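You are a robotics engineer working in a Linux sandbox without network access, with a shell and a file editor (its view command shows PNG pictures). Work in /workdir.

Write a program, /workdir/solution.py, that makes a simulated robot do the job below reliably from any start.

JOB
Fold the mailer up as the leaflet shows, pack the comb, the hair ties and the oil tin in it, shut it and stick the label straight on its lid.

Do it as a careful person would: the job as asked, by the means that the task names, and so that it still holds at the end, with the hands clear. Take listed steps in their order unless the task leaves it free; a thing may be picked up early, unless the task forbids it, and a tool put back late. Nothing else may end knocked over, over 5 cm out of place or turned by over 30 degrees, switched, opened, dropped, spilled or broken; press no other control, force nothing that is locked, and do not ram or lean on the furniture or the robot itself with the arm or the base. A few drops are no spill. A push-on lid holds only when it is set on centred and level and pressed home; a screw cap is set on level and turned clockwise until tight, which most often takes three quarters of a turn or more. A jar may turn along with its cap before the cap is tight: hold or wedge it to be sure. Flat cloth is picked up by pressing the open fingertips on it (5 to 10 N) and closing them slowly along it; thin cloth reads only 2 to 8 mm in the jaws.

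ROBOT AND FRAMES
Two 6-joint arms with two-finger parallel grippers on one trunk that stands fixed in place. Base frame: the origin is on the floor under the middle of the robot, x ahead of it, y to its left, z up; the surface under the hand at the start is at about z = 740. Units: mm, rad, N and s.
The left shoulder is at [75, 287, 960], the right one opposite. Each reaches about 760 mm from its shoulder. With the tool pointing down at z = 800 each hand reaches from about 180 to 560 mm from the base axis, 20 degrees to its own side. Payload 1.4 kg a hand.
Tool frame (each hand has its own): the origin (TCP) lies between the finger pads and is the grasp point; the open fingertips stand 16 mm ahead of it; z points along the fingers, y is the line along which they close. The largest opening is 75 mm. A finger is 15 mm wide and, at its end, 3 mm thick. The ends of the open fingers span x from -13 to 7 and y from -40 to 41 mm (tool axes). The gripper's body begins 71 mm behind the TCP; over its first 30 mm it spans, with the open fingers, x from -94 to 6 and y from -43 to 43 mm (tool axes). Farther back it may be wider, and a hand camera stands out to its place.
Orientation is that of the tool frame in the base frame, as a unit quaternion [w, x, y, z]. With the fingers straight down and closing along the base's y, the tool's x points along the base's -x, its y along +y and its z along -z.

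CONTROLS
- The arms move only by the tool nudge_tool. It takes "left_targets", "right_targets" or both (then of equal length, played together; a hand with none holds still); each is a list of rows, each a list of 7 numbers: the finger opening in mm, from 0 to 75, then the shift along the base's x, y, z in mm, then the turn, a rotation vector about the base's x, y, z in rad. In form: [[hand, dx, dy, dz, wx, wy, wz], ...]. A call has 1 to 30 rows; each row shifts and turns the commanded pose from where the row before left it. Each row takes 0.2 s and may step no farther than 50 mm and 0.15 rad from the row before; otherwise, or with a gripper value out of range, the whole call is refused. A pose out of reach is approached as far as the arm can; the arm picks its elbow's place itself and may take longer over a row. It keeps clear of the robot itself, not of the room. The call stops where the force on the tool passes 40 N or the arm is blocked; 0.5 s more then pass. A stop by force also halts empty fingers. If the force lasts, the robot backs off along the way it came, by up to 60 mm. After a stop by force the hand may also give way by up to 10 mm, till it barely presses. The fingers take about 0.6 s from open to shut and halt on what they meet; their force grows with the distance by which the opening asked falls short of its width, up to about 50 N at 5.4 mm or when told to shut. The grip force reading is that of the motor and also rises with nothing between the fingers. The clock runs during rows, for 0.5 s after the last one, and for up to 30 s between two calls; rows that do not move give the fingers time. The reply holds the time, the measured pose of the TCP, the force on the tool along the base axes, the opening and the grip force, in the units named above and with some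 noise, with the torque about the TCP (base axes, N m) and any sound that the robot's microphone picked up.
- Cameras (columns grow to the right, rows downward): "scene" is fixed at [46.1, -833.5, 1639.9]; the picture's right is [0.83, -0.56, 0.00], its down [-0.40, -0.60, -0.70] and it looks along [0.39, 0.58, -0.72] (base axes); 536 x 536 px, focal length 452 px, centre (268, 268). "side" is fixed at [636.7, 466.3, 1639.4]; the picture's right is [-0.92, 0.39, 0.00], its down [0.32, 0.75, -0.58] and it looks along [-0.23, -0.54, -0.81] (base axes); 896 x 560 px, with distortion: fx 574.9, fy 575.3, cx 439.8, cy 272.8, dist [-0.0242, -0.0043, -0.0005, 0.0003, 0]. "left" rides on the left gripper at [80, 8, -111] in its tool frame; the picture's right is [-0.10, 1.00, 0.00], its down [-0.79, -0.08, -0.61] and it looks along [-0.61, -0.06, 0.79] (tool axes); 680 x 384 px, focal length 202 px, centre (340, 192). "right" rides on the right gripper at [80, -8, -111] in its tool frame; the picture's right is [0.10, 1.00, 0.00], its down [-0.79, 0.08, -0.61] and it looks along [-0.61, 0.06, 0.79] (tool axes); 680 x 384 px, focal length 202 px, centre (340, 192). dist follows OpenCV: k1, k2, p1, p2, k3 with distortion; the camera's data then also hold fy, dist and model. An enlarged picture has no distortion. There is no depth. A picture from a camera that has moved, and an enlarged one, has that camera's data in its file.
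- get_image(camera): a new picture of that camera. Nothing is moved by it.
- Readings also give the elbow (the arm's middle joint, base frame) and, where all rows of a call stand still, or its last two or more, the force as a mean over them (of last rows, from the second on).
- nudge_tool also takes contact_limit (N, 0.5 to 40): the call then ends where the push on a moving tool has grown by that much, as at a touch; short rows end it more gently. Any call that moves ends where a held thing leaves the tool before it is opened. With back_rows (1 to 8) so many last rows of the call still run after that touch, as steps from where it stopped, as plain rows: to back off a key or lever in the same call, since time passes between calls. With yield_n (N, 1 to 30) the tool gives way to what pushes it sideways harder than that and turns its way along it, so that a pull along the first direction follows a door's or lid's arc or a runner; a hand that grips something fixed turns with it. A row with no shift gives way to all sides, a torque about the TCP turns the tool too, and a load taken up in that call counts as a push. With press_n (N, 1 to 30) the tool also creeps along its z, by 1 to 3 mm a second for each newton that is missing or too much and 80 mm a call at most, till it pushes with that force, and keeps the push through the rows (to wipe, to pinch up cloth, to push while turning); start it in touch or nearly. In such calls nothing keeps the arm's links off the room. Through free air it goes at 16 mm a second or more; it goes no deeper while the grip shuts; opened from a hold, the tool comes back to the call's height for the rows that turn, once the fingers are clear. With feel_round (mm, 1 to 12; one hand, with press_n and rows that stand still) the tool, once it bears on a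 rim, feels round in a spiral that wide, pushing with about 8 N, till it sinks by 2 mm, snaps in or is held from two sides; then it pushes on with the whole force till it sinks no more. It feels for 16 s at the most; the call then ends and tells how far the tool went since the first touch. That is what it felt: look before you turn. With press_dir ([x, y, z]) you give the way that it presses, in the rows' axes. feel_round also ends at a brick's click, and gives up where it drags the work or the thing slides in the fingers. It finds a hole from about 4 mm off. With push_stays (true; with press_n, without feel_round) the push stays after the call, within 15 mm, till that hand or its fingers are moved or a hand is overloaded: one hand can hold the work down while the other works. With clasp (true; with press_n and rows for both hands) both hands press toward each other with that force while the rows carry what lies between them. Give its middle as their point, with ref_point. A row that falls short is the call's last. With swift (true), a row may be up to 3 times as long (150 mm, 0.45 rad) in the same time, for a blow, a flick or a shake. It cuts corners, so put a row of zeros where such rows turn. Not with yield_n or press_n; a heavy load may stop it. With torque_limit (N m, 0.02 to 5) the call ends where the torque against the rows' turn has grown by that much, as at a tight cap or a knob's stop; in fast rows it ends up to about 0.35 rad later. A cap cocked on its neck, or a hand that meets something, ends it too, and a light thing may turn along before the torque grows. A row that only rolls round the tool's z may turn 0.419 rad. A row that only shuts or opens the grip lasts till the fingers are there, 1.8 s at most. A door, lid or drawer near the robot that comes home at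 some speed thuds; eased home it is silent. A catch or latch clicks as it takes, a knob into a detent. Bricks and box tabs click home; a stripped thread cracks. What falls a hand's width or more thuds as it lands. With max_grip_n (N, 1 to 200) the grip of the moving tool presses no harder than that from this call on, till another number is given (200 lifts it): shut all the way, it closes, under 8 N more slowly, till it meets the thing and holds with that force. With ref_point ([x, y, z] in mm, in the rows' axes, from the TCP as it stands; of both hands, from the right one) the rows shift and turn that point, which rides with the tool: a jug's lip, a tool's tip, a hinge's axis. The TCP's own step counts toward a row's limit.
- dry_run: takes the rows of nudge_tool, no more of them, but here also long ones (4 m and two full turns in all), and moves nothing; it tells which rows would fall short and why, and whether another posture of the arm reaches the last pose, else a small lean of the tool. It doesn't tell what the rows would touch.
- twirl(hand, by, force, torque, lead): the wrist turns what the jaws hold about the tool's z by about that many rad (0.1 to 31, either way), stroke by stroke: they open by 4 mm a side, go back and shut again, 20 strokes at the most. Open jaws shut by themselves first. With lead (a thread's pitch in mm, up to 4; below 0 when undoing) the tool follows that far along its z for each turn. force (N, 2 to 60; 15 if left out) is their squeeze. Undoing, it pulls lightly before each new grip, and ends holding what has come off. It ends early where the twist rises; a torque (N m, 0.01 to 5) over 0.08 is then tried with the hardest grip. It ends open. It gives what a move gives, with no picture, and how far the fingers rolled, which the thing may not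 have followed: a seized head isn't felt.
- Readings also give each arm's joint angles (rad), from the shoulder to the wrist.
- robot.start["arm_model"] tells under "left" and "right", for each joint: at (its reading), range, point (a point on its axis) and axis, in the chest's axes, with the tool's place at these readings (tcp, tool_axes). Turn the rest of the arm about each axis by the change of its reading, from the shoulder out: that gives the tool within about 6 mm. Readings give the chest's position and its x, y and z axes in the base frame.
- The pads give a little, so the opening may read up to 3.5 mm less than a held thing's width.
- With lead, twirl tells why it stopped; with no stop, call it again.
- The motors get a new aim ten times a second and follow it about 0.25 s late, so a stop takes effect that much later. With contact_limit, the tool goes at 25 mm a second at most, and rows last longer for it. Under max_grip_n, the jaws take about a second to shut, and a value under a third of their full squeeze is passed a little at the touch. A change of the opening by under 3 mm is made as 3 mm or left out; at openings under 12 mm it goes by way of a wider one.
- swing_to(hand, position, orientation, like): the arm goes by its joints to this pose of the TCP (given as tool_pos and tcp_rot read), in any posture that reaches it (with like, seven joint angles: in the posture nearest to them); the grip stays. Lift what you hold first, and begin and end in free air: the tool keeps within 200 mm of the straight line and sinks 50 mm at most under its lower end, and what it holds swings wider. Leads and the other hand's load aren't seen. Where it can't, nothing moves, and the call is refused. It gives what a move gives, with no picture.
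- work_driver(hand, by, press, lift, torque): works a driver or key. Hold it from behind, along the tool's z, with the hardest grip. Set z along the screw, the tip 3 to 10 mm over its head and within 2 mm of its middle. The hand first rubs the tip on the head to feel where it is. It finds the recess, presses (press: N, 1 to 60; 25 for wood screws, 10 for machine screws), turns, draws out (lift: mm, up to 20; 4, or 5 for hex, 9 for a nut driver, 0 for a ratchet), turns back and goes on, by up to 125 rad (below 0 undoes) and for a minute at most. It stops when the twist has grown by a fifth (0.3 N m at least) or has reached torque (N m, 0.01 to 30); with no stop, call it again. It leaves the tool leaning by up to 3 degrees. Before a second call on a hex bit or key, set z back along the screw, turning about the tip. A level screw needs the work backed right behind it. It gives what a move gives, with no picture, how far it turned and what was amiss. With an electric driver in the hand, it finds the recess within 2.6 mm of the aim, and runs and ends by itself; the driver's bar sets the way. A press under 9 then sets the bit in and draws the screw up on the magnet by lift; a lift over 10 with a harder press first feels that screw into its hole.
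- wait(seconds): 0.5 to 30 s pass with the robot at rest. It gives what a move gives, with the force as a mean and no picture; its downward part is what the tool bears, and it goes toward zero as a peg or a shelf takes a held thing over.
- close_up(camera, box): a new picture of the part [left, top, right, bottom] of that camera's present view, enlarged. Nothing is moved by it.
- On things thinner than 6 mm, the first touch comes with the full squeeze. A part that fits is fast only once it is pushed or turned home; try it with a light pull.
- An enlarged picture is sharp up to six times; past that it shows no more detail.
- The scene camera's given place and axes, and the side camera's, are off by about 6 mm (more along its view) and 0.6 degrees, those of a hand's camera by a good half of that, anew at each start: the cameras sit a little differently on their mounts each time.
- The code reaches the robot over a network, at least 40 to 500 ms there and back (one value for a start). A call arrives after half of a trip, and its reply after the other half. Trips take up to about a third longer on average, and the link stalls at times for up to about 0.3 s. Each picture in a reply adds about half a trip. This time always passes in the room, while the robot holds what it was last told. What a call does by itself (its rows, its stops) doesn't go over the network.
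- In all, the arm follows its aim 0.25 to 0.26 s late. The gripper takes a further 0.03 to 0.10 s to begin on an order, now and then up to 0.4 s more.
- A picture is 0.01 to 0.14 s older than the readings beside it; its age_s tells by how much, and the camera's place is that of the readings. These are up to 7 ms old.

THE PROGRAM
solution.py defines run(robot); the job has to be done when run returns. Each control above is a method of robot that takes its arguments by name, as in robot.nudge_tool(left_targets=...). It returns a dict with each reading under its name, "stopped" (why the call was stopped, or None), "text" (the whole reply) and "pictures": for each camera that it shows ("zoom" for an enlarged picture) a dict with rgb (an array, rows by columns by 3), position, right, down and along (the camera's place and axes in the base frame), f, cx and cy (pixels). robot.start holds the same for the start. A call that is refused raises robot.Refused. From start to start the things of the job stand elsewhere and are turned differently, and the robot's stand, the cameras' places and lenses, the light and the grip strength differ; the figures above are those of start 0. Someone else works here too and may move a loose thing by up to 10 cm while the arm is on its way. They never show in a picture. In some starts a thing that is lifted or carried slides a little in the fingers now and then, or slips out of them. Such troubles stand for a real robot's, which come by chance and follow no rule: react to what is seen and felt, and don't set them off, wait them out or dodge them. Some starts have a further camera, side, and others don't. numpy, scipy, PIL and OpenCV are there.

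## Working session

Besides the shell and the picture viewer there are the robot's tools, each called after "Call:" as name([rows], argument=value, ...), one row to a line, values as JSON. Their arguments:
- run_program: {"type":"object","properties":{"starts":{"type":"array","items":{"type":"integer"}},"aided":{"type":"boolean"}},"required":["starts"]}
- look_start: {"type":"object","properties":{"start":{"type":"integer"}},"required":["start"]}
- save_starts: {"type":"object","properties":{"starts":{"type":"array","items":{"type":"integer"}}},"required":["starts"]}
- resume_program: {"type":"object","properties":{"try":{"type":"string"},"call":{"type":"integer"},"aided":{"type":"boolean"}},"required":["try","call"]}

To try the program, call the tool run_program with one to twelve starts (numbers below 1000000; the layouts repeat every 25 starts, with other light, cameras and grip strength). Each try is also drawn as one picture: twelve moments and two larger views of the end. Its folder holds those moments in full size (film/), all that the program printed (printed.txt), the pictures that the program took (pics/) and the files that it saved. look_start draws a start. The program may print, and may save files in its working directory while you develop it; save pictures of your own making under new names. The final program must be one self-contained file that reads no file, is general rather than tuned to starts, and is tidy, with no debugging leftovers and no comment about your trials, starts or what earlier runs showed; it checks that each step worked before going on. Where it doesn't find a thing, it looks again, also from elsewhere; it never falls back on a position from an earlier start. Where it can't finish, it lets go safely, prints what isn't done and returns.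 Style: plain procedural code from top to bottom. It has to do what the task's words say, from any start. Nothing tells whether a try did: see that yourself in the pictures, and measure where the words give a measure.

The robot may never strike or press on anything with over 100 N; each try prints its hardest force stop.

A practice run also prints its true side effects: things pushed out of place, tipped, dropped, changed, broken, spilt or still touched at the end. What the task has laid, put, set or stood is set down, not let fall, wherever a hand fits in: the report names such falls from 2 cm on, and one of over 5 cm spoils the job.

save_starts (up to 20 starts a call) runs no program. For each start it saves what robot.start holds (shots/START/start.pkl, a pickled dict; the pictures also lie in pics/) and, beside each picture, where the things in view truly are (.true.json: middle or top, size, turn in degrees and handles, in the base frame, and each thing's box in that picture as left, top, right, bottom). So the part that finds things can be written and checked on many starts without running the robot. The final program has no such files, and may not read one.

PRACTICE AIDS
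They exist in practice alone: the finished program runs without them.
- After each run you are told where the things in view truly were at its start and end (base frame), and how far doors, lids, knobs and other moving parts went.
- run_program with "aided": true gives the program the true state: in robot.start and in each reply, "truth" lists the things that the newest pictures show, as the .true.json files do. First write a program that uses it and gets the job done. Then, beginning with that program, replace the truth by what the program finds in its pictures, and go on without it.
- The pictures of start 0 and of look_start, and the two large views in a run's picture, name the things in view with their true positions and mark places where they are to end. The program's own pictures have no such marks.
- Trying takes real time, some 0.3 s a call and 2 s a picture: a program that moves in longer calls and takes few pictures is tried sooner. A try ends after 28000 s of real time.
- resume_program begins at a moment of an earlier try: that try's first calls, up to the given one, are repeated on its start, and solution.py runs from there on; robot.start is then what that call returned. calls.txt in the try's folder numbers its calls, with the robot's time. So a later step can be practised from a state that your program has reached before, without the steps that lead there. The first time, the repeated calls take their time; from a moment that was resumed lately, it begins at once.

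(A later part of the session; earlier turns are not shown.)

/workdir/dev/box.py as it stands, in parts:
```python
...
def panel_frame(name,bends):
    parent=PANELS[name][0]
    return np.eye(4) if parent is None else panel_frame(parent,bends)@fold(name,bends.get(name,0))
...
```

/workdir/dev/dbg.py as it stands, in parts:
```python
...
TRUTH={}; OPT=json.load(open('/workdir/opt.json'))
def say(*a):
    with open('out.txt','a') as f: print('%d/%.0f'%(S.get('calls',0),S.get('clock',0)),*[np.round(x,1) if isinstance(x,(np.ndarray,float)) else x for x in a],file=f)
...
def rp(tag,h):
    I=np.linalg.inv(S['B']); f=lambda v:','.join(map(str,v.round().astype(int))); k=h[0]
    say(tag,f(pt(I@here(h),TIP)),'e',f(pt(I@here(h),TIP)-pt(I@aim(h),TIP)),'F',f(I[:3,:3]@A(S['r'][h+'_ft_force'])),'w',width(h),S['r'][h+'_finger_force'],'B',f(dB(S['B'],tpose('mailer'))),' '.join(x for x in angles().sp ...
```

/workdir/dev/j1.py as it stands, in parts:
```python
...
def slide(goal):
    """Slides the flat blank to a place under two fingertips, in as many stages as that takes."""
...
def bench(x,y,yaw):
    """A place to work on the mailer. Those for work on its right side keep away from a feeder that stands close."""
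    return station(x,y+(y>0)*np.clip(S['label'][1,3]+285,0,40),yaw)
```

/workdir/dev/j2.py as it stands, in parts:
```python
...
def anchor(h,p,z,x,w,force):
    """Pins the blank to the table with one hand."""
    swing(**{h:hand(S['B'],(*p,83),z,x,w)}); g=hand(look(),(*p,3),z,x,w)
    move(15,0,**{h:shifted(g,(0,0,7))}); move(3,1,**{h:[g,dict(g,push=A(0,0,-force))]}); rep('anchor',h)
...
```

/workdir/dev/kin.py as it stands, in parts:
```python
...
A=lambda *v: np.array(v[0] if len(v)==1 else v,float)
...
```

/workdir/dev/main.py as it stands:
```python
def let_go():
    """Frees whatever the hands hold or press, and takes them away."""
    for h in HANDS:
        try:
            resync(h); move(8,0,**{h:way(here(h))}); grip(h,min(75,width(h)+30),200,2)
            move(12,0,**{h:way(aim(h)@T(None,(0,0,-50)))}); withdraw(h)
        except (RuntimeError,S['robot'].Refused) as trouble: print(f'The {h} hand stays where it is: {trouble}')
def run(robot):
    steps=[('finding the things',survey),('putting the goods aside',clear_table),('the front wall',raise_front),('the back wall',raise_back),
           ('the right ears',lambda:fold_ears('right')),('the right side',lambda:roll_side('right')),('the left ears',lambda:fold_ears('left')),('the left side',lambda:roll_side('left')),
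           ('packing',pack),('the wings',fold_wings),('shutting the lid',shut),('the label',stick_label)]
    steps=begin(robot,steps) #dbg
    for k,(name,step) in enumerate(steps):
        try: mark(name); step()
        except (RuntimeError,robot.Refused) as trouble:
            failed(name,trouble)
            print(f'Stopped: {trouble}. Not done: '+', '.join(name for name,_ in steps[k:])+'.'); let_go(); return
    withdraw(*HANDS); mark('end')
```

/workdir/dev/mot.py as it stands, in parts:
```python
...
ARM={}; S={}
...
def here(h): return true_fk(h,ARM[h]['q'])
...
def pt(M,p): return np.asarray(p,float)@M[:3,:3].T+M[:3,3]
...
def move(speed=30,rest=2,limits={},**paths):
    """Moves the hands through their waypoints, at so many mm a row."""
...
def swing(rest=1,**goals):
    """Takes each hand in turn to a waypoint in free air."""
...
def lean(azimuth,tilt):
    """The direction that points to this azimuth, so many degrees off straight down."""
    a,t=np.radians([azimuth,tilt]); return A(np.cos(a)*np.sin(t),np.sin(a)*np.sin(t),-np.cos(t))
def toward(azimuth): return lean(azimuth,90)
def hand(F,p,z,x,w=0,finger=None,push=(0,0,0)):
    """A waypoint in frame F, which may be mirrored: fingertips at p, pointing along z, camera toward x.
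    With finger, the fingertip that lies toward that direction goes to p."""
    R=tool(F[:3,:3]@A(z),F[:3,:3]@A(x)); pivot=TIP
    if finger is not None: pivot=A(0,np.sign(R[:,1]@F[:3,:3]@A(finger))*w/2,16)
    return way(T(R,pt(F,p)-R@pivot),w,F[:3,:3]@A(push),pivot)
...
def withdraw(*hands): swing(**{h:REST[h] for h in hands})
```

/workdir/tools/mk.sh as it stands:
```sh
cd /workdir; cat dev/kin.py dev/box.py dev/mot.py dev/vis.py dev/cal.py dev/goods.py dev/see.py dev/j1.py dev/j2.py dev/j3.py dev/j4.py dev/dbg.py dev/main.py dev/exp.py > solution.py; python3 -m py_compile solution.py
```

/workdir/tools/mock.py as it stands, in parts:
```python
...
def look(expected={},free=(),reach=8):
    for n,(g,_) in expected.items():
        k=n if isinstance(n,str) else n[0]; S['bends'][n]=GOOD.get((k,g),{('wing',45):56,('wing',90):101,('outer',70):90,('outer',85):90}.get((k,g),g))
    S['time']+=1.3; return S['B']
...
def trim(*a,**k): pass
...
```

```bash
cd /workdir && cat dev/see.py dev/goods.py dev/cal.py
```

```text
def camera_pose(name):
    """Where a camera is now, as far as is known."""
    return here(name)@mount(name) if name in HANDS else S['fixes'].get(name,np.eye(4))@S['lenses'][name]['C']
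def snap(name,points=None,margin=0):
    """One camera's picture, sorted by hue: a close-up of these points, or its whole view. None if they are out of view."""
    view=dict(S['lenses'][name],C=camera_pose(name)); box=[0,0,*view['size']]
    if points is not None:
        uv,depth=project(view,(np.reshape(points,(-1,1,3))+np.vstack([np.eye(3),-np.eye(3)])*margin).reshape(-1,3))
        uv=np.clip(uv[depth>10],0,view['size'])
        if not len(uv) or np.ptp(uv,axis=0).min()<24: return None
        box=[*uv.min(0),*uv.max(0)]
    reply=S['robot'].close_up(camera=name,box=[int(v) for v in box]); p=reply['pictures']['zoom']; note(reply,name)
    if name in HANDS: q=seen_q(name,p); C,slack=true_fk(name,q)@mount(name),(15,4)
    else: q=None; C,slack=S['fixes'].get(name,np.eye(4))@cam_T(p),(6,.6)
    return dict(develop(p,C,S['slack'].get(name,slack),arm_balls()),name=name,q=q)
def snaps(points=None,margin=0,names=None):
    return [shot for shot in (snap(name,points,margin) for name in names or S['lenses']) if shot]
def corners(B,bends):
    """The corners of all panels."""
    return np.vstack([pt(M,np.c_[p[3],0*p[3][:,0]]) for M,p in zip(panel_frames(B,bends),PANELS.values())])
def in_sight(name,frames):
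    """How many of the mailer's edge points the arms leave in a camera's view."""
    view=dict(S['lenses'][name],C=camera_pose(name)); uv=contour(view,frames)[2].astype(int)
    return (covered(view,arm_balls())[uv[:,1],uv[:,0]]==0).sum()
def peer(h,point,turn):
    """Takes a free hand to where its camera looks at a point, so many degrees round from its own side."""
    back=heading(ARM[h]['pt'][0]-point)+turn
    for height in (170,220,270):
        g=way(T(tool((0,0,-1),toward(back)),point+toward(back)*(0.7*height)+(0,0,height)))
        if reachable(h,g) and room(h,solve(h,g['G'])[0][None],ARM[h]['w'])[0]>25: return swing(3,**{h:g})
def look(expected={},free=(),reach=8):
    """Finds the mailer's place and bends. Expected gives a guess and its spread for the panels that have just been bent.
    Where the pictures leave doubt it looks more widely, and then from elsewhere with the free hands."""
    bends={**S['bends'],**{n:guess for n,(guess,_) in expected.items()}}; spread={n:wide for n,(_,wide) in expected.items()}
    points=np.vstack([corners(S['B'],{**bends,**{n:bends[n]+k*spread[n] for n in spread}}) for k in (-2,0,2)]); best=None
    for h,turn in [(None,0)]+[(h,turn) for turn in (0,40,-40) for h in free]:
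        if h: peer(h,pt(S['B'],(0,20,30)),turn)
        names=[name for name in S['lenses'] if in_sight(name,panel_frames(S['B'],bends))>10]
        for wide in (reach,55):
            fit=locate(snaps(points,20+2*wide,names),dict(B=S['B'],bends=bends,reach=wide),spread); saw(fit,spread,wide)
            sound=fit['share']>0.64 and fit['count']>40 and fit['blur']<3
            if sound: break
        if sound: best=fit
        if sound and all(fit['doubt'][n]<4 for n in spread): break
    insist(best or not free,'the mailer is not to be seen')
    if best: S['B'],bends=best['B'],{n:angle*(abs(angle)>2) for n,angle in best['bends'].items()}
    S['bends']=bends
    return S['B']
def bend(name,guess,spread,*free):
    """Looks how far a panel is bent."""
    look({name:(guess,spread)},free)
    return S['bends'][name]
def find(name,near=None,free=('left',)):
    """The frame of one of the goods or of the label. It looks where the thing was, then all round, then from elsewhere."""
    F=None
    for margin in (90,190) if near is not None else ():
        F=spot(snaps(pt(near,(0,0,SIZES[name][2])),margin),name,near)
        if F is not None: return found(name,F)
    spots=((520,-330),(480,-150),(650,0)) if name=='label' else ((380,280),(600,300),(600,60),(400,480))
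    for x,y in ((0,0),*spots):
        for h in free if x else (): peer(h,A(x,y,TABLE),0)
        F=spot(snaps(A(x,y,TABLE),240) if x else snaps(),name)
        if F is not None: return found(name,F)
    raise RuntimeError(f'the {name} is not to be seen')
VIEWS=((0,0,0,380,60,900),(-45,0,0,350,-30,860),(-120,0,0,390,0,840),(-90,-40,0,400,160,840),(-60,-40,0,350,30,820),(0,-30,0,420,0,830),(0,0,-40,350,0,830),(50,0,0,330,130,860))
def find_blank():
    """Finds the flat blank roughly, with cameras that are not yet measured in."""
    for turn in (None,0,40):
        for h in HANDS if turn is not None else (): peer(h,A(400,0,TABLE),turn)
        shots=snaps(); B=search_blank(shots); fits=[]
        for shot in shots:
            place=search_place([shot],B,{},45,8); fits.append(refine([shot],place,{},{},dict(B=place,bends={},reach=20),(9,5,3)))
        fits=[fit for fit in fits if fit['count']>60 and fit['share']>0.6]
        say('blank',B[:2,3],heading(B[:3,0]),[(f['shots'][0]['name'],int(f['count']),f['B'][:2,3].round().tolist()) for f in fits])
        if fits: return min(fits,key=lambda fit:fit['blur'])['B']
    raise RuntimeError('the blank is not to be seen')
def view_blank(h):
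    """Shows the blank to one hand's camera from all sides."""
    s=-SIDE[h]; middle=pt(S['B'],(0,80,0)); shots=[snap(h)]
    shift=A(np.clip((middle[0]-420)*0.6,-30,50),np.clip(middle[1]*0.5,-50,50),0)
    for yaw,pitch,roll,x,y,z in VIEWS:
        g=way(T(Rz(yaw*s)@Ry(pitch)@Rx(roll*s)@DOWN,A(x,y*s,z)+shift))
        for up in (0,25,50):
            q,miss=solve(h,shifted(g,(0,0,up))['G'])
            if miss<3 and room(h,q[None],75)[0]>20: swing(4,**{h:shifted(g,(0,0,up))}); shots.append(snap(h)); break
    withdraw(h)
    return shots
def measure_in():
    """Learns from the flat blank how the arms and the cameras truly stand. Tells whether that has worked."""
    fixed=snaps(corners(S['B'],{}),60,[name for name in S['lenses'] if name not in HANDS]); shots=view_blank('right')+view_blank('left')
    for _ in range(2):
        sights=[(shot,sight_blank(dict(shot,C=true_fk(shot['name'],shot['q'])@mount(shot['name'])),S['B'])) for shot in shots]
        views=[(shot['name'],shot['q'],*sight) for shot,sight in sights if sight]
        if min(sum(view[0]==h for view in views) for h in HANDS)<3: return False
        S['B']=calibrate(views,S['B'])
    S['slack'].update(left=(1.5,.35),right=(1.5,.35))
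    for shot in fixed:
        sight=sight_blank(shot,S['B']); name=shot['name']
        if sight: S['fixes'][name]=sight[0]@np.linalg.inv(shot['C'])@S['fixes'].get(name,np.eye(4)); S['slack'][name]=(.4,.04)
    before=S['B']; tie_truth(len(views))
    return offset(before,look(free=HANDS))[0]<5
def find_feeder(near=None):
    """Finds the label, and marks the feeder and the leaflet behind it as places to keep away from."""
    L=S['label']=find('label',near,('right',)); x,y=L[:2,3]
    S['blocks']=[(L,(-62,-18,0),(62,104,78)),(L,(-30,-40,72),(30,0,78)),(WORLD,(x+165,-900,0),(1200,y+220,330))]
def survey():
    """Finds the blank, the label and the goods, and measures the robot in."""
    withdraw(*HANDS); S['B']=find_blank(); find_feeder(); withdraw(*HANDS)
    if not measure_in():
        S['slack'].clear(); S['B']=find_blank(); withdraw(*HANDS); insist(measure_in(),'the cameras do not agree')
    find_feeder(S['label']); withdraw('right')
    for name in GOODS: S['goods'][name]=find(name)
SIZES={'comb':(125,40,16),'hair ties':(75,48,16),'oil tin':(52,52,18),'label':(80,60,75)}
def colour_masks(shot,name):
    """The pixels that have this thing's colour, by looser and stricter measures."""
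    red,green,blue=cv2.split(shot['rgb']); table=shot['kind']<0
    if name=='comb': return [(2*green-red-blue>level*(green+30))&(red>0.9*green) for level in (0.14,0.21,0.28)]
    if name=='hair ties': return [green-red>level*(green+30) for level in (0.08,0.2)]
    pale=(blue>0.62*red)&(green>0.89*red); dull=np.median(blue[table]) if table.any() else 80
    return [pale&(blue>min(level*dull,top)) for level,top in ((1.4,150),(1.8,185),(2.3,215),(2.9,240))]
def blobs(shot,name):
    """Patches of this thing's colour: how badly each fits its size, and its frame on the table."""
    length,breadth,height=SIZES[name]; boxy=name in ('comb','hair ties'); z=TABLE+(height/2 if boxy else height); found=[]
    outlines=[]
    for mask in colour_masks(shot,name):
        mask=cv2.morphologyEx(mask.astype('u1'),cv2.MORPH_CLOSE,disc(1))
        cv2.fillPoly(mask,cv2.findContours(mask,cv2.RETR_EXTERNAL,cv2.CHAIN_APPROX_SIMPLE)[0],1)
        mask=cv2.morphologyEx(mask,cv2.MORPH_OPEN,disc(0 if boxy else 1+2.5*shot['f']/max(shot['C'][2,3]-z,100)))
        outlines+=cv2.findContours(mask,cv2.RETR_EXTERNAL,cv2.CHAIN_APPROX_NONE)[0]
    for outline in outlines:
        if len(outline)<25: continue
        uv=cv2.convexHull(outline)[:,0]+0.5; hull=on_level(shot,uv,z)[:,:2].astype('f4')
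        (x,y),(a,b),yaw=cv2.minAreaRect(hull); F=station(x,y,yaw if a>b else yaw+90); eye=pt(np.linalg.inv(F),shot['C'][:3,3])
        if not (150<x<950 and abs(y)<750) or (uv<2).any() or (uv>shot['size']-2).any(): continue
        sides=np.abs(eye[:2])/eye[2]*height*boxy; area=(length*breadth+length*sides[1]+breadth*sides[0])*(np.pi/4 if name=='oil tin' else 1)
        misfit=abs(max(a,b)-length-sides[0])+abs(min(a,b)-breadth-sides[1])+25*abs(cv2.contourArea(hull)/area-1)
        found.append((misfit+0.7*np.linalg.norm(eye)/shot['f'],F))
    return found
def spot(shots,name,near=None):
    """The frame of one of the goods or of the label, or None. The label's y points into the feeder."""
    best=14,None
    for shot in shots:
        for misfit,F in blobs(shot,name):
            if name=='label':
                ends=sample(shot['rgb'],project(shot,pt(F,[[(s*x,y,75) for x in (55,70,85) for y in (-20,0,20)] for s in (0.2,1,-1)]))[0])[...,0]
                white,ahead,behind=np.median(ends,1); F=F@T(Rz(-90 if ahead<behind else 90)); misfit+=99*(min(ahead,behind)>0.6*white)
            elif name=='oil tin':
                ring=pt(F,[toward(a)*45+(0,0,9) for a in range(0,360,20)]); misfit+=10*(sample(shot['kind'],project(shot,ring)[0][None])==0).mean()
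            if misfit<best[0] and (near is None or offset(near,F)[0]<140): best=misfit,F
    S['misfit']=best[0] #dbg
    return best[1]
def seen_q(h,p):
    """The joint angles at which a hand's picture was taken."""
    a=ARM[h]
    return ik(a,cam_T(p)@np.linalg.inv(a['cam']),a['q'],0,-0.1)[0]-PLAY*a['lead']
def sight_blank(shot,B):
    """The camera's pose over the flat blank and that pose's covariance, or None."""
    found=search_place([shot],B,{},45,8); shot=dict(shot,C=B@np.linalg.inv(found)@shot['C'])
    fit=refine([shot],B,{},{},dict(B=B,bends={},reach=1e-3),(14,9,5,3,3))
    if fit['count']>50 and fit['share']>0.6: return fit['shots'][0]['C'],fit['cover'][3:9,3:9]
def calibrate(views,B):
    """Fits the arms' errors to their cameras' views of the blank. Gives the blank's place."""
    prior=np.r_[[2.5]*6,5,5,5,.7,.7,.7,3,3,3,.35,.35,.35]; play=np.diag([.5,.5,.5,.15,.15,.15])**2
    weights=[np.linalg.cholesky(np.linalg.inv(cover+play)).T for _,_,_,cover in views]
    def misses(x):
        shift=nudged(B,*x[:3])@np.linalg.inv(B); cal=dict(left=x[3:21],right=x[21:]); out=[x[:3]/20,x[3:]/np.r_[prior,prior]]
        for (h,q,C,_),W in zip(views,weights):
            a,b=true_fk(h,q,cal[h])@mount(h,cal[h]),shift@C
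            out.append(W@np.r_[a[:3,3]-b[:3,3],np.degrees(rvec(a[:3,:3]@b[:3,:3].T))])
        return np.concatenate(out)
    fit=least_squares(misses,np.r_[0,0,0,ARM['left']['cal'],ARM['right']['cal']],loss='soft_l1',f_scale=2,x_scale=np.r_[5,5,1,prior,prior],ftol=1e-4); x=fit.x
    ARM['left']['cal'],ARM['right']['cal']=x[3:21],x[21:]
    return nudged(B,*x[:3])
```

```bash
cd /workdir
cat > dev/exp.py <<'E'
def edge_try(tilt,force,top=12,z0=-1):
    B=S['B']; h='right'
    def edge(a,f,out=0,z=0):
        p=pt(panel_frame('front',{'front':a}),(78,-127-out,z))
        return hand(B,p,lean(85,tilt),toward(-5),push=(0,f,0))
    say('TRY',tilt,force,z0)
    move(10,1,right=[edge(0,0,5,25),edge(0,0,5,6)]); trim(h); move(2,2,right=edge(0,0,5,z0)); rp('down',h)
    move(1.5,2,right=[edge(0,1,0,z0),edge(0,force/2,0,z0),edge(0,force,0,z0)]); rp('touch',h)
    move(2,2,right=edge(6,force)); rp('6',h)
    move(2,2,right=edge(top,force)); rp('top',h)
    move(4,1,right=[edge(top,force/2),edge(top,0),edge(top,0,12)]); rp('off',h)
def raise_front():
    slide(bench(375,50,-50)); withdraw('right')
    anchor('left',(50,40),lean(-50,30),toward(180),0,18); B=look()
    swing(right=hand(B,(78,-132,70),lean(85,10),toward(-5)))
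    for tilt,force in ((10,7),(5,7),(18,7),(10,10),(10,5),(0,7),(25,7)):
        edge_try(tilt,force); look()
    raise SystemExit
E
echo '{"halt":1,"run":"080_start201","from":"the front wall"}' > opt.json; sh tools/mk.sh; python3 tools/log.py 080_start201 'MARK the front' | head -20
```

```text
== 080_start201
114/186 MARK the front wall cpu 8 16:00:53
117/186 slide [409.4 -134.9] -99.0 [375. 50.] -50.0 {'left': (-110, -20), 'right': (110, -20)}
131/216 LOOK4 scrilesi r18 n790 s0.94 b1.0 mv [29 -12 -16] err [-1 -1 1] 
135/216 slide [384.9 19.8] -66.3 [375. 50.] -50.0 {'left': (-120, 90), 'right': (0, -90)}
148/240 LOOK7 scrilesi r18 n834 s0.94 b1.0 mv [8 2 -6] err [-1 -1 0] 
152/240 slide [381.7 45. ] -55.9 [375. 50.] -50.0 {'left': (-120, 90), 'right': (120, -90)}
165/262 LOOK10 scrilesi r18 n796 s0.92 b1.0 mv [1 3 0] err [-1 -1 0] 
181/289 shut -3,-92,-3 e -3,-8,-3 F 0,2,18 w 60.5 4.2 B 0,-1,0 
182/294 slow -3,-89,1 e -3,-3,-4 F 2,-1,13 w 58.0 4.4 B 0,-1,0 fw=5
183/299 rolled -3,-77,17 e -3,4,-4 F -2,0,18 w 49.0 0.1 B 1,-2,0 
190/313 LOOK13 scrilesi r8 n649 s0.90 b1.0 mv [0 -2 0] err [-1 -1 0] front -0(0)/0
204/333 shut -2,-92,-3 e -2,-8,-3 F 0,1,17 w 61.3 6.2 B 1,-2,0 
205/338 slow -2,-89,1 e -2,-3,-4 F 2,-2,13 w 58.0 3.4 B 1,-2,0 fw=5
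206/343 rolled -2,-76,16 e -2,4,-5 F -1,1,18 w 49.3 0.1 B 1,-2,0 
213/356 LOOK16 scrilesi r8 n649 s0.90 b1.0 mv [0 -2 0] err [-1 -1 0] front -0(0)/0
227/376 shut -1,-92,-3 e -1,-8,-3 F 1,1,18 w 61.0 4.4 B 0,-2,0 
228/381 slow -2,-89,0 e -2,-4,-4 F 1,-2,14 w 57.4 2.2 B 1,-1,0 fw=4
229/386 rolled -2,-78,17 e -2,3,-4 F -1,1,18 w 51.0 0.1 B 1,-1,0 
236/400 LOOK19 scrilesi r8 n653 s0.91 b1.0 mv [0 -2 0] err [-1 -1 0] front -1(0)/0
```

Call:
resume_program(try="080_start201", call=114, aided=true)

```text
start 201: the program ran to its end; ended at 418 s after 148 calls; force stops 0; side effects: kit box is still touched; picture: runs/081_start201/film.png
truly, at the start (base frame, mm): mailer middle [413.0, -140.0, 741.0], turned -100.0 degrees; comb middle [575.0, 231.0, 748.0], turned 58.0 degrees; mailer inside top [417.0, -141.0, 743.0], turned -100.0 degrees; hair ties middle [382.0, 171.0, 748.0], turned -10.0 degrees; oil tin middle [404.0, 289.0, 749.0], turned 98.0 degrees; label middle [590.0, -444.0, 815.0], turned -73.0 degrees; mailer right front ear middle [303.0, -243.0, 741.0], turned to -0.0 degrees (shut 90.0, open 0.0); mailer right outer wall middle [389.0, -269.0, 741.0], turned to -0.0 degrees (shut 90.0, open 0.0); mailer front wall middle [323.0, -124.0, 741.0], turned to 0.0 degrees (shut 90.0, open 0.0); mailer right wall top middle [383.0, -304.0, 741.0], turned to 0.0 degrees (shut 90.0, open 0.0); mailer right inner wall middle [377.0, -339.0, 741.0], turned to 0.0 degrees (shut 90.0, open 0.0); mailer right back ear middle [480.0, -276.0, 741.0], turned to 0.0 degrees (shut 90.0, open 0.0); mailer back wall middle [503.0, -157.0, 741.0], turned to -0.0 degrees (shut 90.0, open 0.0); mailer left front ear middle [346.0, -5.0, 741.0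], turned to -0.0 degrees (shut 90.0, open 0.0); mailer left outer wall middle [437.0, -11.0, 741.0], turned to -0.0 degrees (shut 90.0, open 0.0); mailer right lid wing middle [572.0, -282.0, 741.0], turned to 0.0 degrees (shut 90.0, open 0.0)
truly, at the end (base frame, mm): mailer middle [385.0, 46.0, 741.0], turned -51.0 degrees; comb middle [564.0, 443.0, 748.0], turned 9.0 degrees; mailer inside top [388.0, 49.0, 743.0], turned -51.0 degrees; hair ties middle [344.0, 448.0, 748.0], turned 33.0 degrees; oil tin middle [448.0, 447.0, 749.0], turned 108.0 degrees; label middle [590.0, -444.0, 815.0], turned -73.0 degrees; mailer back wall middle [456.0, 104.0, 741.0], turned to 0.0 degrees (shut 90.0, open 0.0); mailer right front ear middle [391.0, -105.0, 742.0], turned to 0.0 degrees (shut 90.0, open 0.0); mailer right back ear middle [531.0, 9.0, 742.0], turned to 0.1 degrees (shut 90.0, open 0.0); mailer front wall middle [314.0, -11.0, 742.0], turned to -0.0 degrees (shut 90.0, open 0.0); mailer right outer wall middle [467.0, -56.0, 742.0], turned to 0.0 degrees (shut 90.0, open 0.0); mailer right wall top middle [490.0, -84.0, 742.0], turned to 0.1 degrees (shut 90.0, open 0.0); mailer lid middle [526.0, 160.0, 742.0], turned to -0.0 degrees (shut 90.0, open 0.0); mailer right lid wing middle [596.0, 74.0, 742.0], turned to 0.0 degrees (shut 90.0, open 0.0); mailer right inner wall middle [512.0, -111.0, 742.0], turned to -0.0 degrees (shut 90.0, open 0.0); mailer left back ear middle [379.0, 197.0, 742.0], turned to 0.0 degrees (shut 90.0, open 0.0)
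truly, parts that move: mailer right front ear turns from 90 (shut) to 0 (open) degrees: -0 at the start, -0 to -0 on the way, 0 at the end; mailer right outer wall turns from 90 (shut) to 0 (open) degrees: -0 at the start, -0 to -0 on the way, 0 at the end; mailer front wall turns from 90 (shut) to 0 (open) degrees: 0 at the start, 0 to 5.7 on the way, -0 at the end; mailer right wall top turns from 90 (shut) to 0 (open) degrees: 0 at the start, 0 to 0.1 on the way, 0.1 at the end; mailer right inner wall turns from 90 (shut) to 0 (open) degrees: 0 at the start, 0 to 0 on the way, -0 at the end; mailer right back ear turns from 90 (shut) to 0 (open) degrees: 0 at the start, 0 to 0.1 on the way, 0.1 at the end; mailer back wall turns from 90 (shut) to 0 (open) degrees: -0 at the start, -0 to -0 on the way, 0 at the end; mailer left front ear turns from 90 (shut) to 0 (open) degrees: -0 at the start, -0 to 0.1 on the way, 0.1 at the end
```

```bash
cd /workdir && python3 tools/log.py 081_start201 'anchor' | cut -c1-150
```

```text
== 081_start201
177/281 anchor l [47 38 -1] e [-3 -2 -4] F [1 1 22] w 0.0 o [-1 -1 3] B [1 1 0] 
182/288 TRY 10 7 -1
184/292 down 78,-134,-2 e 0,-2,-1 F 1,0,1 w 0.0 43.1 B 1,1,0 
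185/295 touch 78,-124,0 e 0,3,1 F 0,-10,0 w 0.0 42.5 B 1,1,0 
186/297 6 72,-61,37 e -6,66,30 F 0,0,-1 w 0.0 43.7 B 1,1,0 
187/300 top 73,-62,41 e -5,64,27 F -1,0,-2 w 0.0 43.4 B 1,1,0 
188/302 off 78,-134,18 e 0,3,1 F -1,3,-1 w 0.0 43.2 B 1,1,0 
192/302 TRY 5 7 -1
194/308 down 77,-131,-1 e -1,1,0 F 0,0,2 w 0.0 42.9 B 1,1,0 
195/311 touch 78,-124,-1 e 0,3,0 F 0,-9,0 w 0.0 42.6 B 1,1,0 
196/313 6 78,-123,6 e 0,3,-1 F 0,-7,-3 w 0.0 43.5 B 1,1,0 fw=5
197/315 top 72,-58,44 e -6,68,30 F 0,0,0 w 0.0 43.3 B 1,1,0 
198/318 off 77,-132,18 e -1,6,2 F 1,2,-1 w 0.0 43.0 B 1,1,0 
202/318 TRY 18 7 -1
206/328 down 78,-135,-2 e 0,-3,-1 F 1,0,2 w 0.0 43.3 B 1,1,0 
207/330 touch 72,-73,24 e -6,54,25 F 0,-2,0 w 0.0 42.6 B 1,1,0 
208/333 6 71,-65,39 e -7,62,32 F 0,-1,-1 w 0.0 43.1 B 1,1,0 
209/335 top 72,-64,46 e -6,62,32 F 1,0,-1 w 0.0 43.4 B 1,1,0 
210/337 off 78,-131,19 e 0,6,2 F 1,2,-1 w 0.0 43.3 B 1,1,0 
214/337 TRY 10 10 -1
217/345 down 78,-131,-1 e 0,1,0 F 0,-1,1 w 0.0 43.5 B 1,1,0 
218/348 touch 78,-122,0 e 0,5,1 F 0,-13,1 w 0.0 43.1 B 1,1,0 
219/351 STOPPED stopped in row 7 (right hand): the arm was blocked (hand on something outside); the comman
220/353 6 71,-56,41 e -7,71,33 F -1,0,-2 w 0.0 43.1 B 1,1,0 
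221/355 top 69,-36,59 e -9,90,45 F 0,0,-2 w 0.0 42.9 B 1,1,0 
222/358 off 79,-136,19 e 1,2,2 F 0,3,-2 w 0.0 43.2 B 1,1,0 
226/358 TRY 10 5 -1
230/367 down 78,-134,-2 e 0,-2,-1 F -1,0,1 w 0.0 42.6 B 1,1,0 
231/370 touch 75,-89,13 e -3,38,14 F 0,-2,0 w 0.0 42.5 B 1,1,0 
232/372 6 75,-82,27 e -3,45,19 F -1,0,-3 w 0.0 42.9 B 1,1,0 
233/374 top 75,-82,33 e -3,44,19 F 0,0,-2 w 0.0 43.4 B 1,1,0 
234/376 off 79,-134,18 e 1,3,2 F 1,2,0 w 0.0 42.7 B 1,1,0 
238/376 TRY 0 7 -1
243/388 down 78,-133,-1 e 0,-1,0 F -1,0,1 w 0.0 43.1 B 1,1,0 
244/390 touch 78,-125,0 e 0,2,1 F 1,-8,0 w 0.0 42.9 B 1,1,0 
245/392 6 77,-123,7 e -1,4,0 F 0,-7,-3 w 0.0 43.3 B 1,1,0 fw=6
246/394 top 73,-61,39 e -5,65,25 F 0,0,0 w 0.0 42.7 B 1,1,0 
247/397 off 77,-137,18 e -1,0,2 F 0,3,-1 w 0.0 43.4 B 1,1,0 
251/397 TRY 25 7 -1
254/406 down 79,-133,0 e 1,-1,1 F 1,0,2 w 0.0 43.2 B 1,1,0 
255/408 touch 73,-80,26 e -5,47,27 F 0,0,-1 w 0.0 43.0 B 1,1,0 
256/411 6 72,-71,45 e -6,56,38 F 0,0,-3 w 0.0 43.3 B 1,1,0 
257/413 top 71,-71,52 e -7,55,38 F -1,0,-2 w 0.0 42.9 B 1,1,0 
258/415 off 79,-136,19 e 1,2,3 F 0,2,-2 w 0.0 42.9 B 1,1,0 
```

```bash
cd /workdir && cat > dev/exp.py <<'E'
def fine(tag,h):
    I=np.linalg.inv(S['B']); z=I[:3,:3]@here(h)[:3,2]
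    say(tag,pt(I@here(h),ARM[h]['pivot']),'tilt',np.degrees(np.arctan2(z[1],-z[2])),'F',I[:3,:3]@A(S['r'][h+'_ft_force']),'fw',TRUTH['mailer front wall']['now'],TRUTH['mailer']['tilt'])
def edge_try(tilt,force,turn,w=0,steps=(2,4,5,6,7,8,10,12,15,20),z0=-1):
    B=S['B']; h='right'
    def edge(a,f,out=0,z=0):
        M=panel_frame('front',{'front':a}); p=pt(M,(78,-127+(3 if w else 0)-out,z))
        return hand(B,p,lean(90,tilt-turn*a),toward(0),w,(0,-1,0) if w else None,push=M[:3,1]*f)
    say('TRY',tilt,force,turn,w)
    move(10,1,right=[edge(0,0,5,25),edge(0,0,5,6)]); trim(h); move(2,2,right=edge(0,0,5,z0)); fine('down',h)
    move(1.5,2,right=[edge(0,1,0,z0),edge(0,force/2,0,z0),edge(0,force,0,z0)]); fine('touch',h)
    for a in steps:
        move(1,1,right=edge(a,force)); fine(a,h)
        if TRUTH['mailer front wall']['now']<a-5: break
    move(4,1,right=[edge(a,force/2),edge(a,0),edge(a,0,12)])
def raise_front():
    slide(bench(375,50,-50)); withdraw('right')
    anchor('left',(50,40),lean(-50,30),toward(180),0,18); B=look()
    swing(right=hand(B,(78,-132,70),lean(85,10),toward(-5)))
    for k in ((0,5,0),(0,5,1),(-6,5,1),(0,3,0),(5,5,0,40),(5,5,0.3,40)):
        edge_try(*k)
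    raise SystemExit
E
grep -n "slide\|MARK" runs/081_start201/out.txt | head; grep -n . runs/081_start201/calls.txt | sed -n '160,172p' | cut -c1-120; sh tools/mk.sh
```

```text
1:114/186 MARK the front wall cpu 0 16:50:13
3:117/186 slide [ 409.5 -134.8] -99.0 [375.  50.] -50.0 {'left': (-110, -20), 'right': (110, -20)}
7:135/216 slide [385.8  19.9] -66.3 [375.  50.] -50.0 {'left': (-120, 90), 'right': (0, -90)}
11:152/240 slide [381.5  44.6] -56.4 [375.  50.] -50.0 {'left': (-120, 90), 'right': (120, -90)}
160:160 258.4 s nudge_tool
161:161 261.2 s nudge_tool
162:162 261.7 s close_up
163:163 262.3 s close_up
164:164 262.9 s close_up
165:165 263.5 s close_up
166:166 264.4 s close_up
167:167 265.0 s close_up
168:168 265.6 s close_up
169:169 266.2 s close_up
170:170 270.1 s nudge_tool
171:171 273.6 s nudge_tool
172:172 274.0 s close_up
```

Call:
resume_program(try="080_start201", call=114, aided=true)

```text
start 201: the program ran to its end; ended at 423 s after 138 calls; force stops 0; side effects: kit box is still touched; picture: runs/082_start201/film.png
truly, at the start (base frame, mm): mailer middle [413.0, -140.0, 741.0], turned -100.0 degrees; comb middle [575.0, 231.0, 748.0], turned 58.0 degrees; mailer inside top [417.0, -141.0, 743.0], turned -100.0 degrees; hair ties middle [382.0, 171.0, 748.0], turned -10.0 degrees; oil tin middle [404.0, 289.0, 749.0], turned 98.0 degrees; label middle [590.0, -444.0, 815.0], turned -73.0 degrees; mailer right front ear middle [303.0, -243.0, 741.0], turned to -0.0 degrees (shut 90.0, open 0.0); mailer right outer wall middle [389.0, -269.0, 741.0], turned to -0.0 degrees (shut 90.0, open 0.0); mailer front wall middle [323.0, -124.0, 741.0], turned to 0.0 degrees (shut 90.0, open 0.0); mailer right wall top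 middle [383.0, -304.0, 741.0], turned to 0.0 degrees (shut 90.0, open 0.0); mailer right inner wall middle [377.0, -339.0, 741.0], turned to 0.0 degrees (shut 90.0, open 0.0); mailer right back ear middle [480.0, -276.0, 741.0], turned to 0.0 degrees (shut 90.0, open 0.0); mailer back wall middle [503.0, -157.0, 741.0], turned to -0.0 degrees (shut 90.0, open 0.0); mailer left front ear middle [346.0, -5.0, 741.0], turned to -0.0 degrees (shut 90.0, open 0.0); mailer left outer wall middle [437.0, -11.0, 741.0], turned to -0.0 degrees (shut 90.0, open 0.0); mailer right lid wing middle [572.0, -282.0, 741.0], turned to 0.0 degrees (shut 90.0, open 0.0)
truly, at the end (base frame, mm): mailer middle [385.0, 47.0, 741.0], turned -51.0 degrees; comb middle [564.0, 443.0, 748.0], turned 9.0 degrees; mailer inside top [388.0, 49.0, 743.0], turned -51.0 degrees; hair ties middle [344.0, 448.0, 748.0], turned 33.0 degrees; oil tin middle [448.0, 447.0, 749.0], turned 108.0 degrees; label middle [590.0, -444.0, 815.0], turned -73.0 degrees; mailer right front ear middle [391.0, -104.0, 742.0], turned to 0.0 degrees (shut 90.0, open 0.0); mailer back wall middle [456.0, 104.0, 741.0], turned to 0.0 degrees (shut 90.0, open 0.0); mailer front wall middle [314.0, -11.0, 742.0], turned to 1.1 degrees (shut 90.0, open 0.0); mailer right back ear middle [531.0, 9.0, 742.0], turned to 0.1 degrees (shut 90.0, open 0.0); mailer right outer wall middle [468.0, -55.0, 742.0], turned to 0.0 degrees (shut 90.0, open 0.0); mailer right wall top middle [490.0, -83.0, 742.0], turned to 0.0 degrees (shut 90.0, open 0.0); mailer lid middle [526.0, 161.0, 742.0], turned to -0.0 degrees (shut 90.0, open 0.0); mailer right lid wing middle [596.0, 75.0, 742.0], turned to 0.0 degrees (shut 90.0, open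 0.0); mailer right inner wall middle [512.0, -110.0, 742.0], turned to -0.0 degrees (shut 90.0, open 0.0); mailer left back ear middle [378.0, 198.0, 742.0], turned to 0.0 degrees (shut 90.0, open 0.0)
truly, parts that move: mailer right front ear turns from 90 (shut) to 0 (open) degrees: -0 at the start, -0 to 0.1 on the way, 0 at the end; mailer right outer wall turns from 90 (shut) to 0 (open) degrees: -0 at the start, -0 to -0 on the way, 0 at the end; mailer front wall turns from 90 (shut) to 0 (open) degrees: 0 at the start, 0 to 8.1 on the way, 1.1 at the end; mailer right wall top turns from 90 (shut) to 0 (open) degrees: 0 at the start, 0 to 0.1 on the way, 0 at the end; mailer right inner wall turns from 90 (shut) to 0 (open) degrees: 0 at the start, 0 to 0 on the way, -0 at the end; mailer right back ear turns from 90 (shut) to 0 (open) degrees: 0 at the start, 0 to 0.1 on the way, 0.1 at the end; mailer back wall turns from 90 (shut) to 0 (open) degrees: -0 at the start, -0 to -0 on the way, 0 at the end; mailer left front ear turns from 90 (shut) to 0 (open) degrees: -0 at the start, -0 to 0.1 on the way, 0.1 at the end
```

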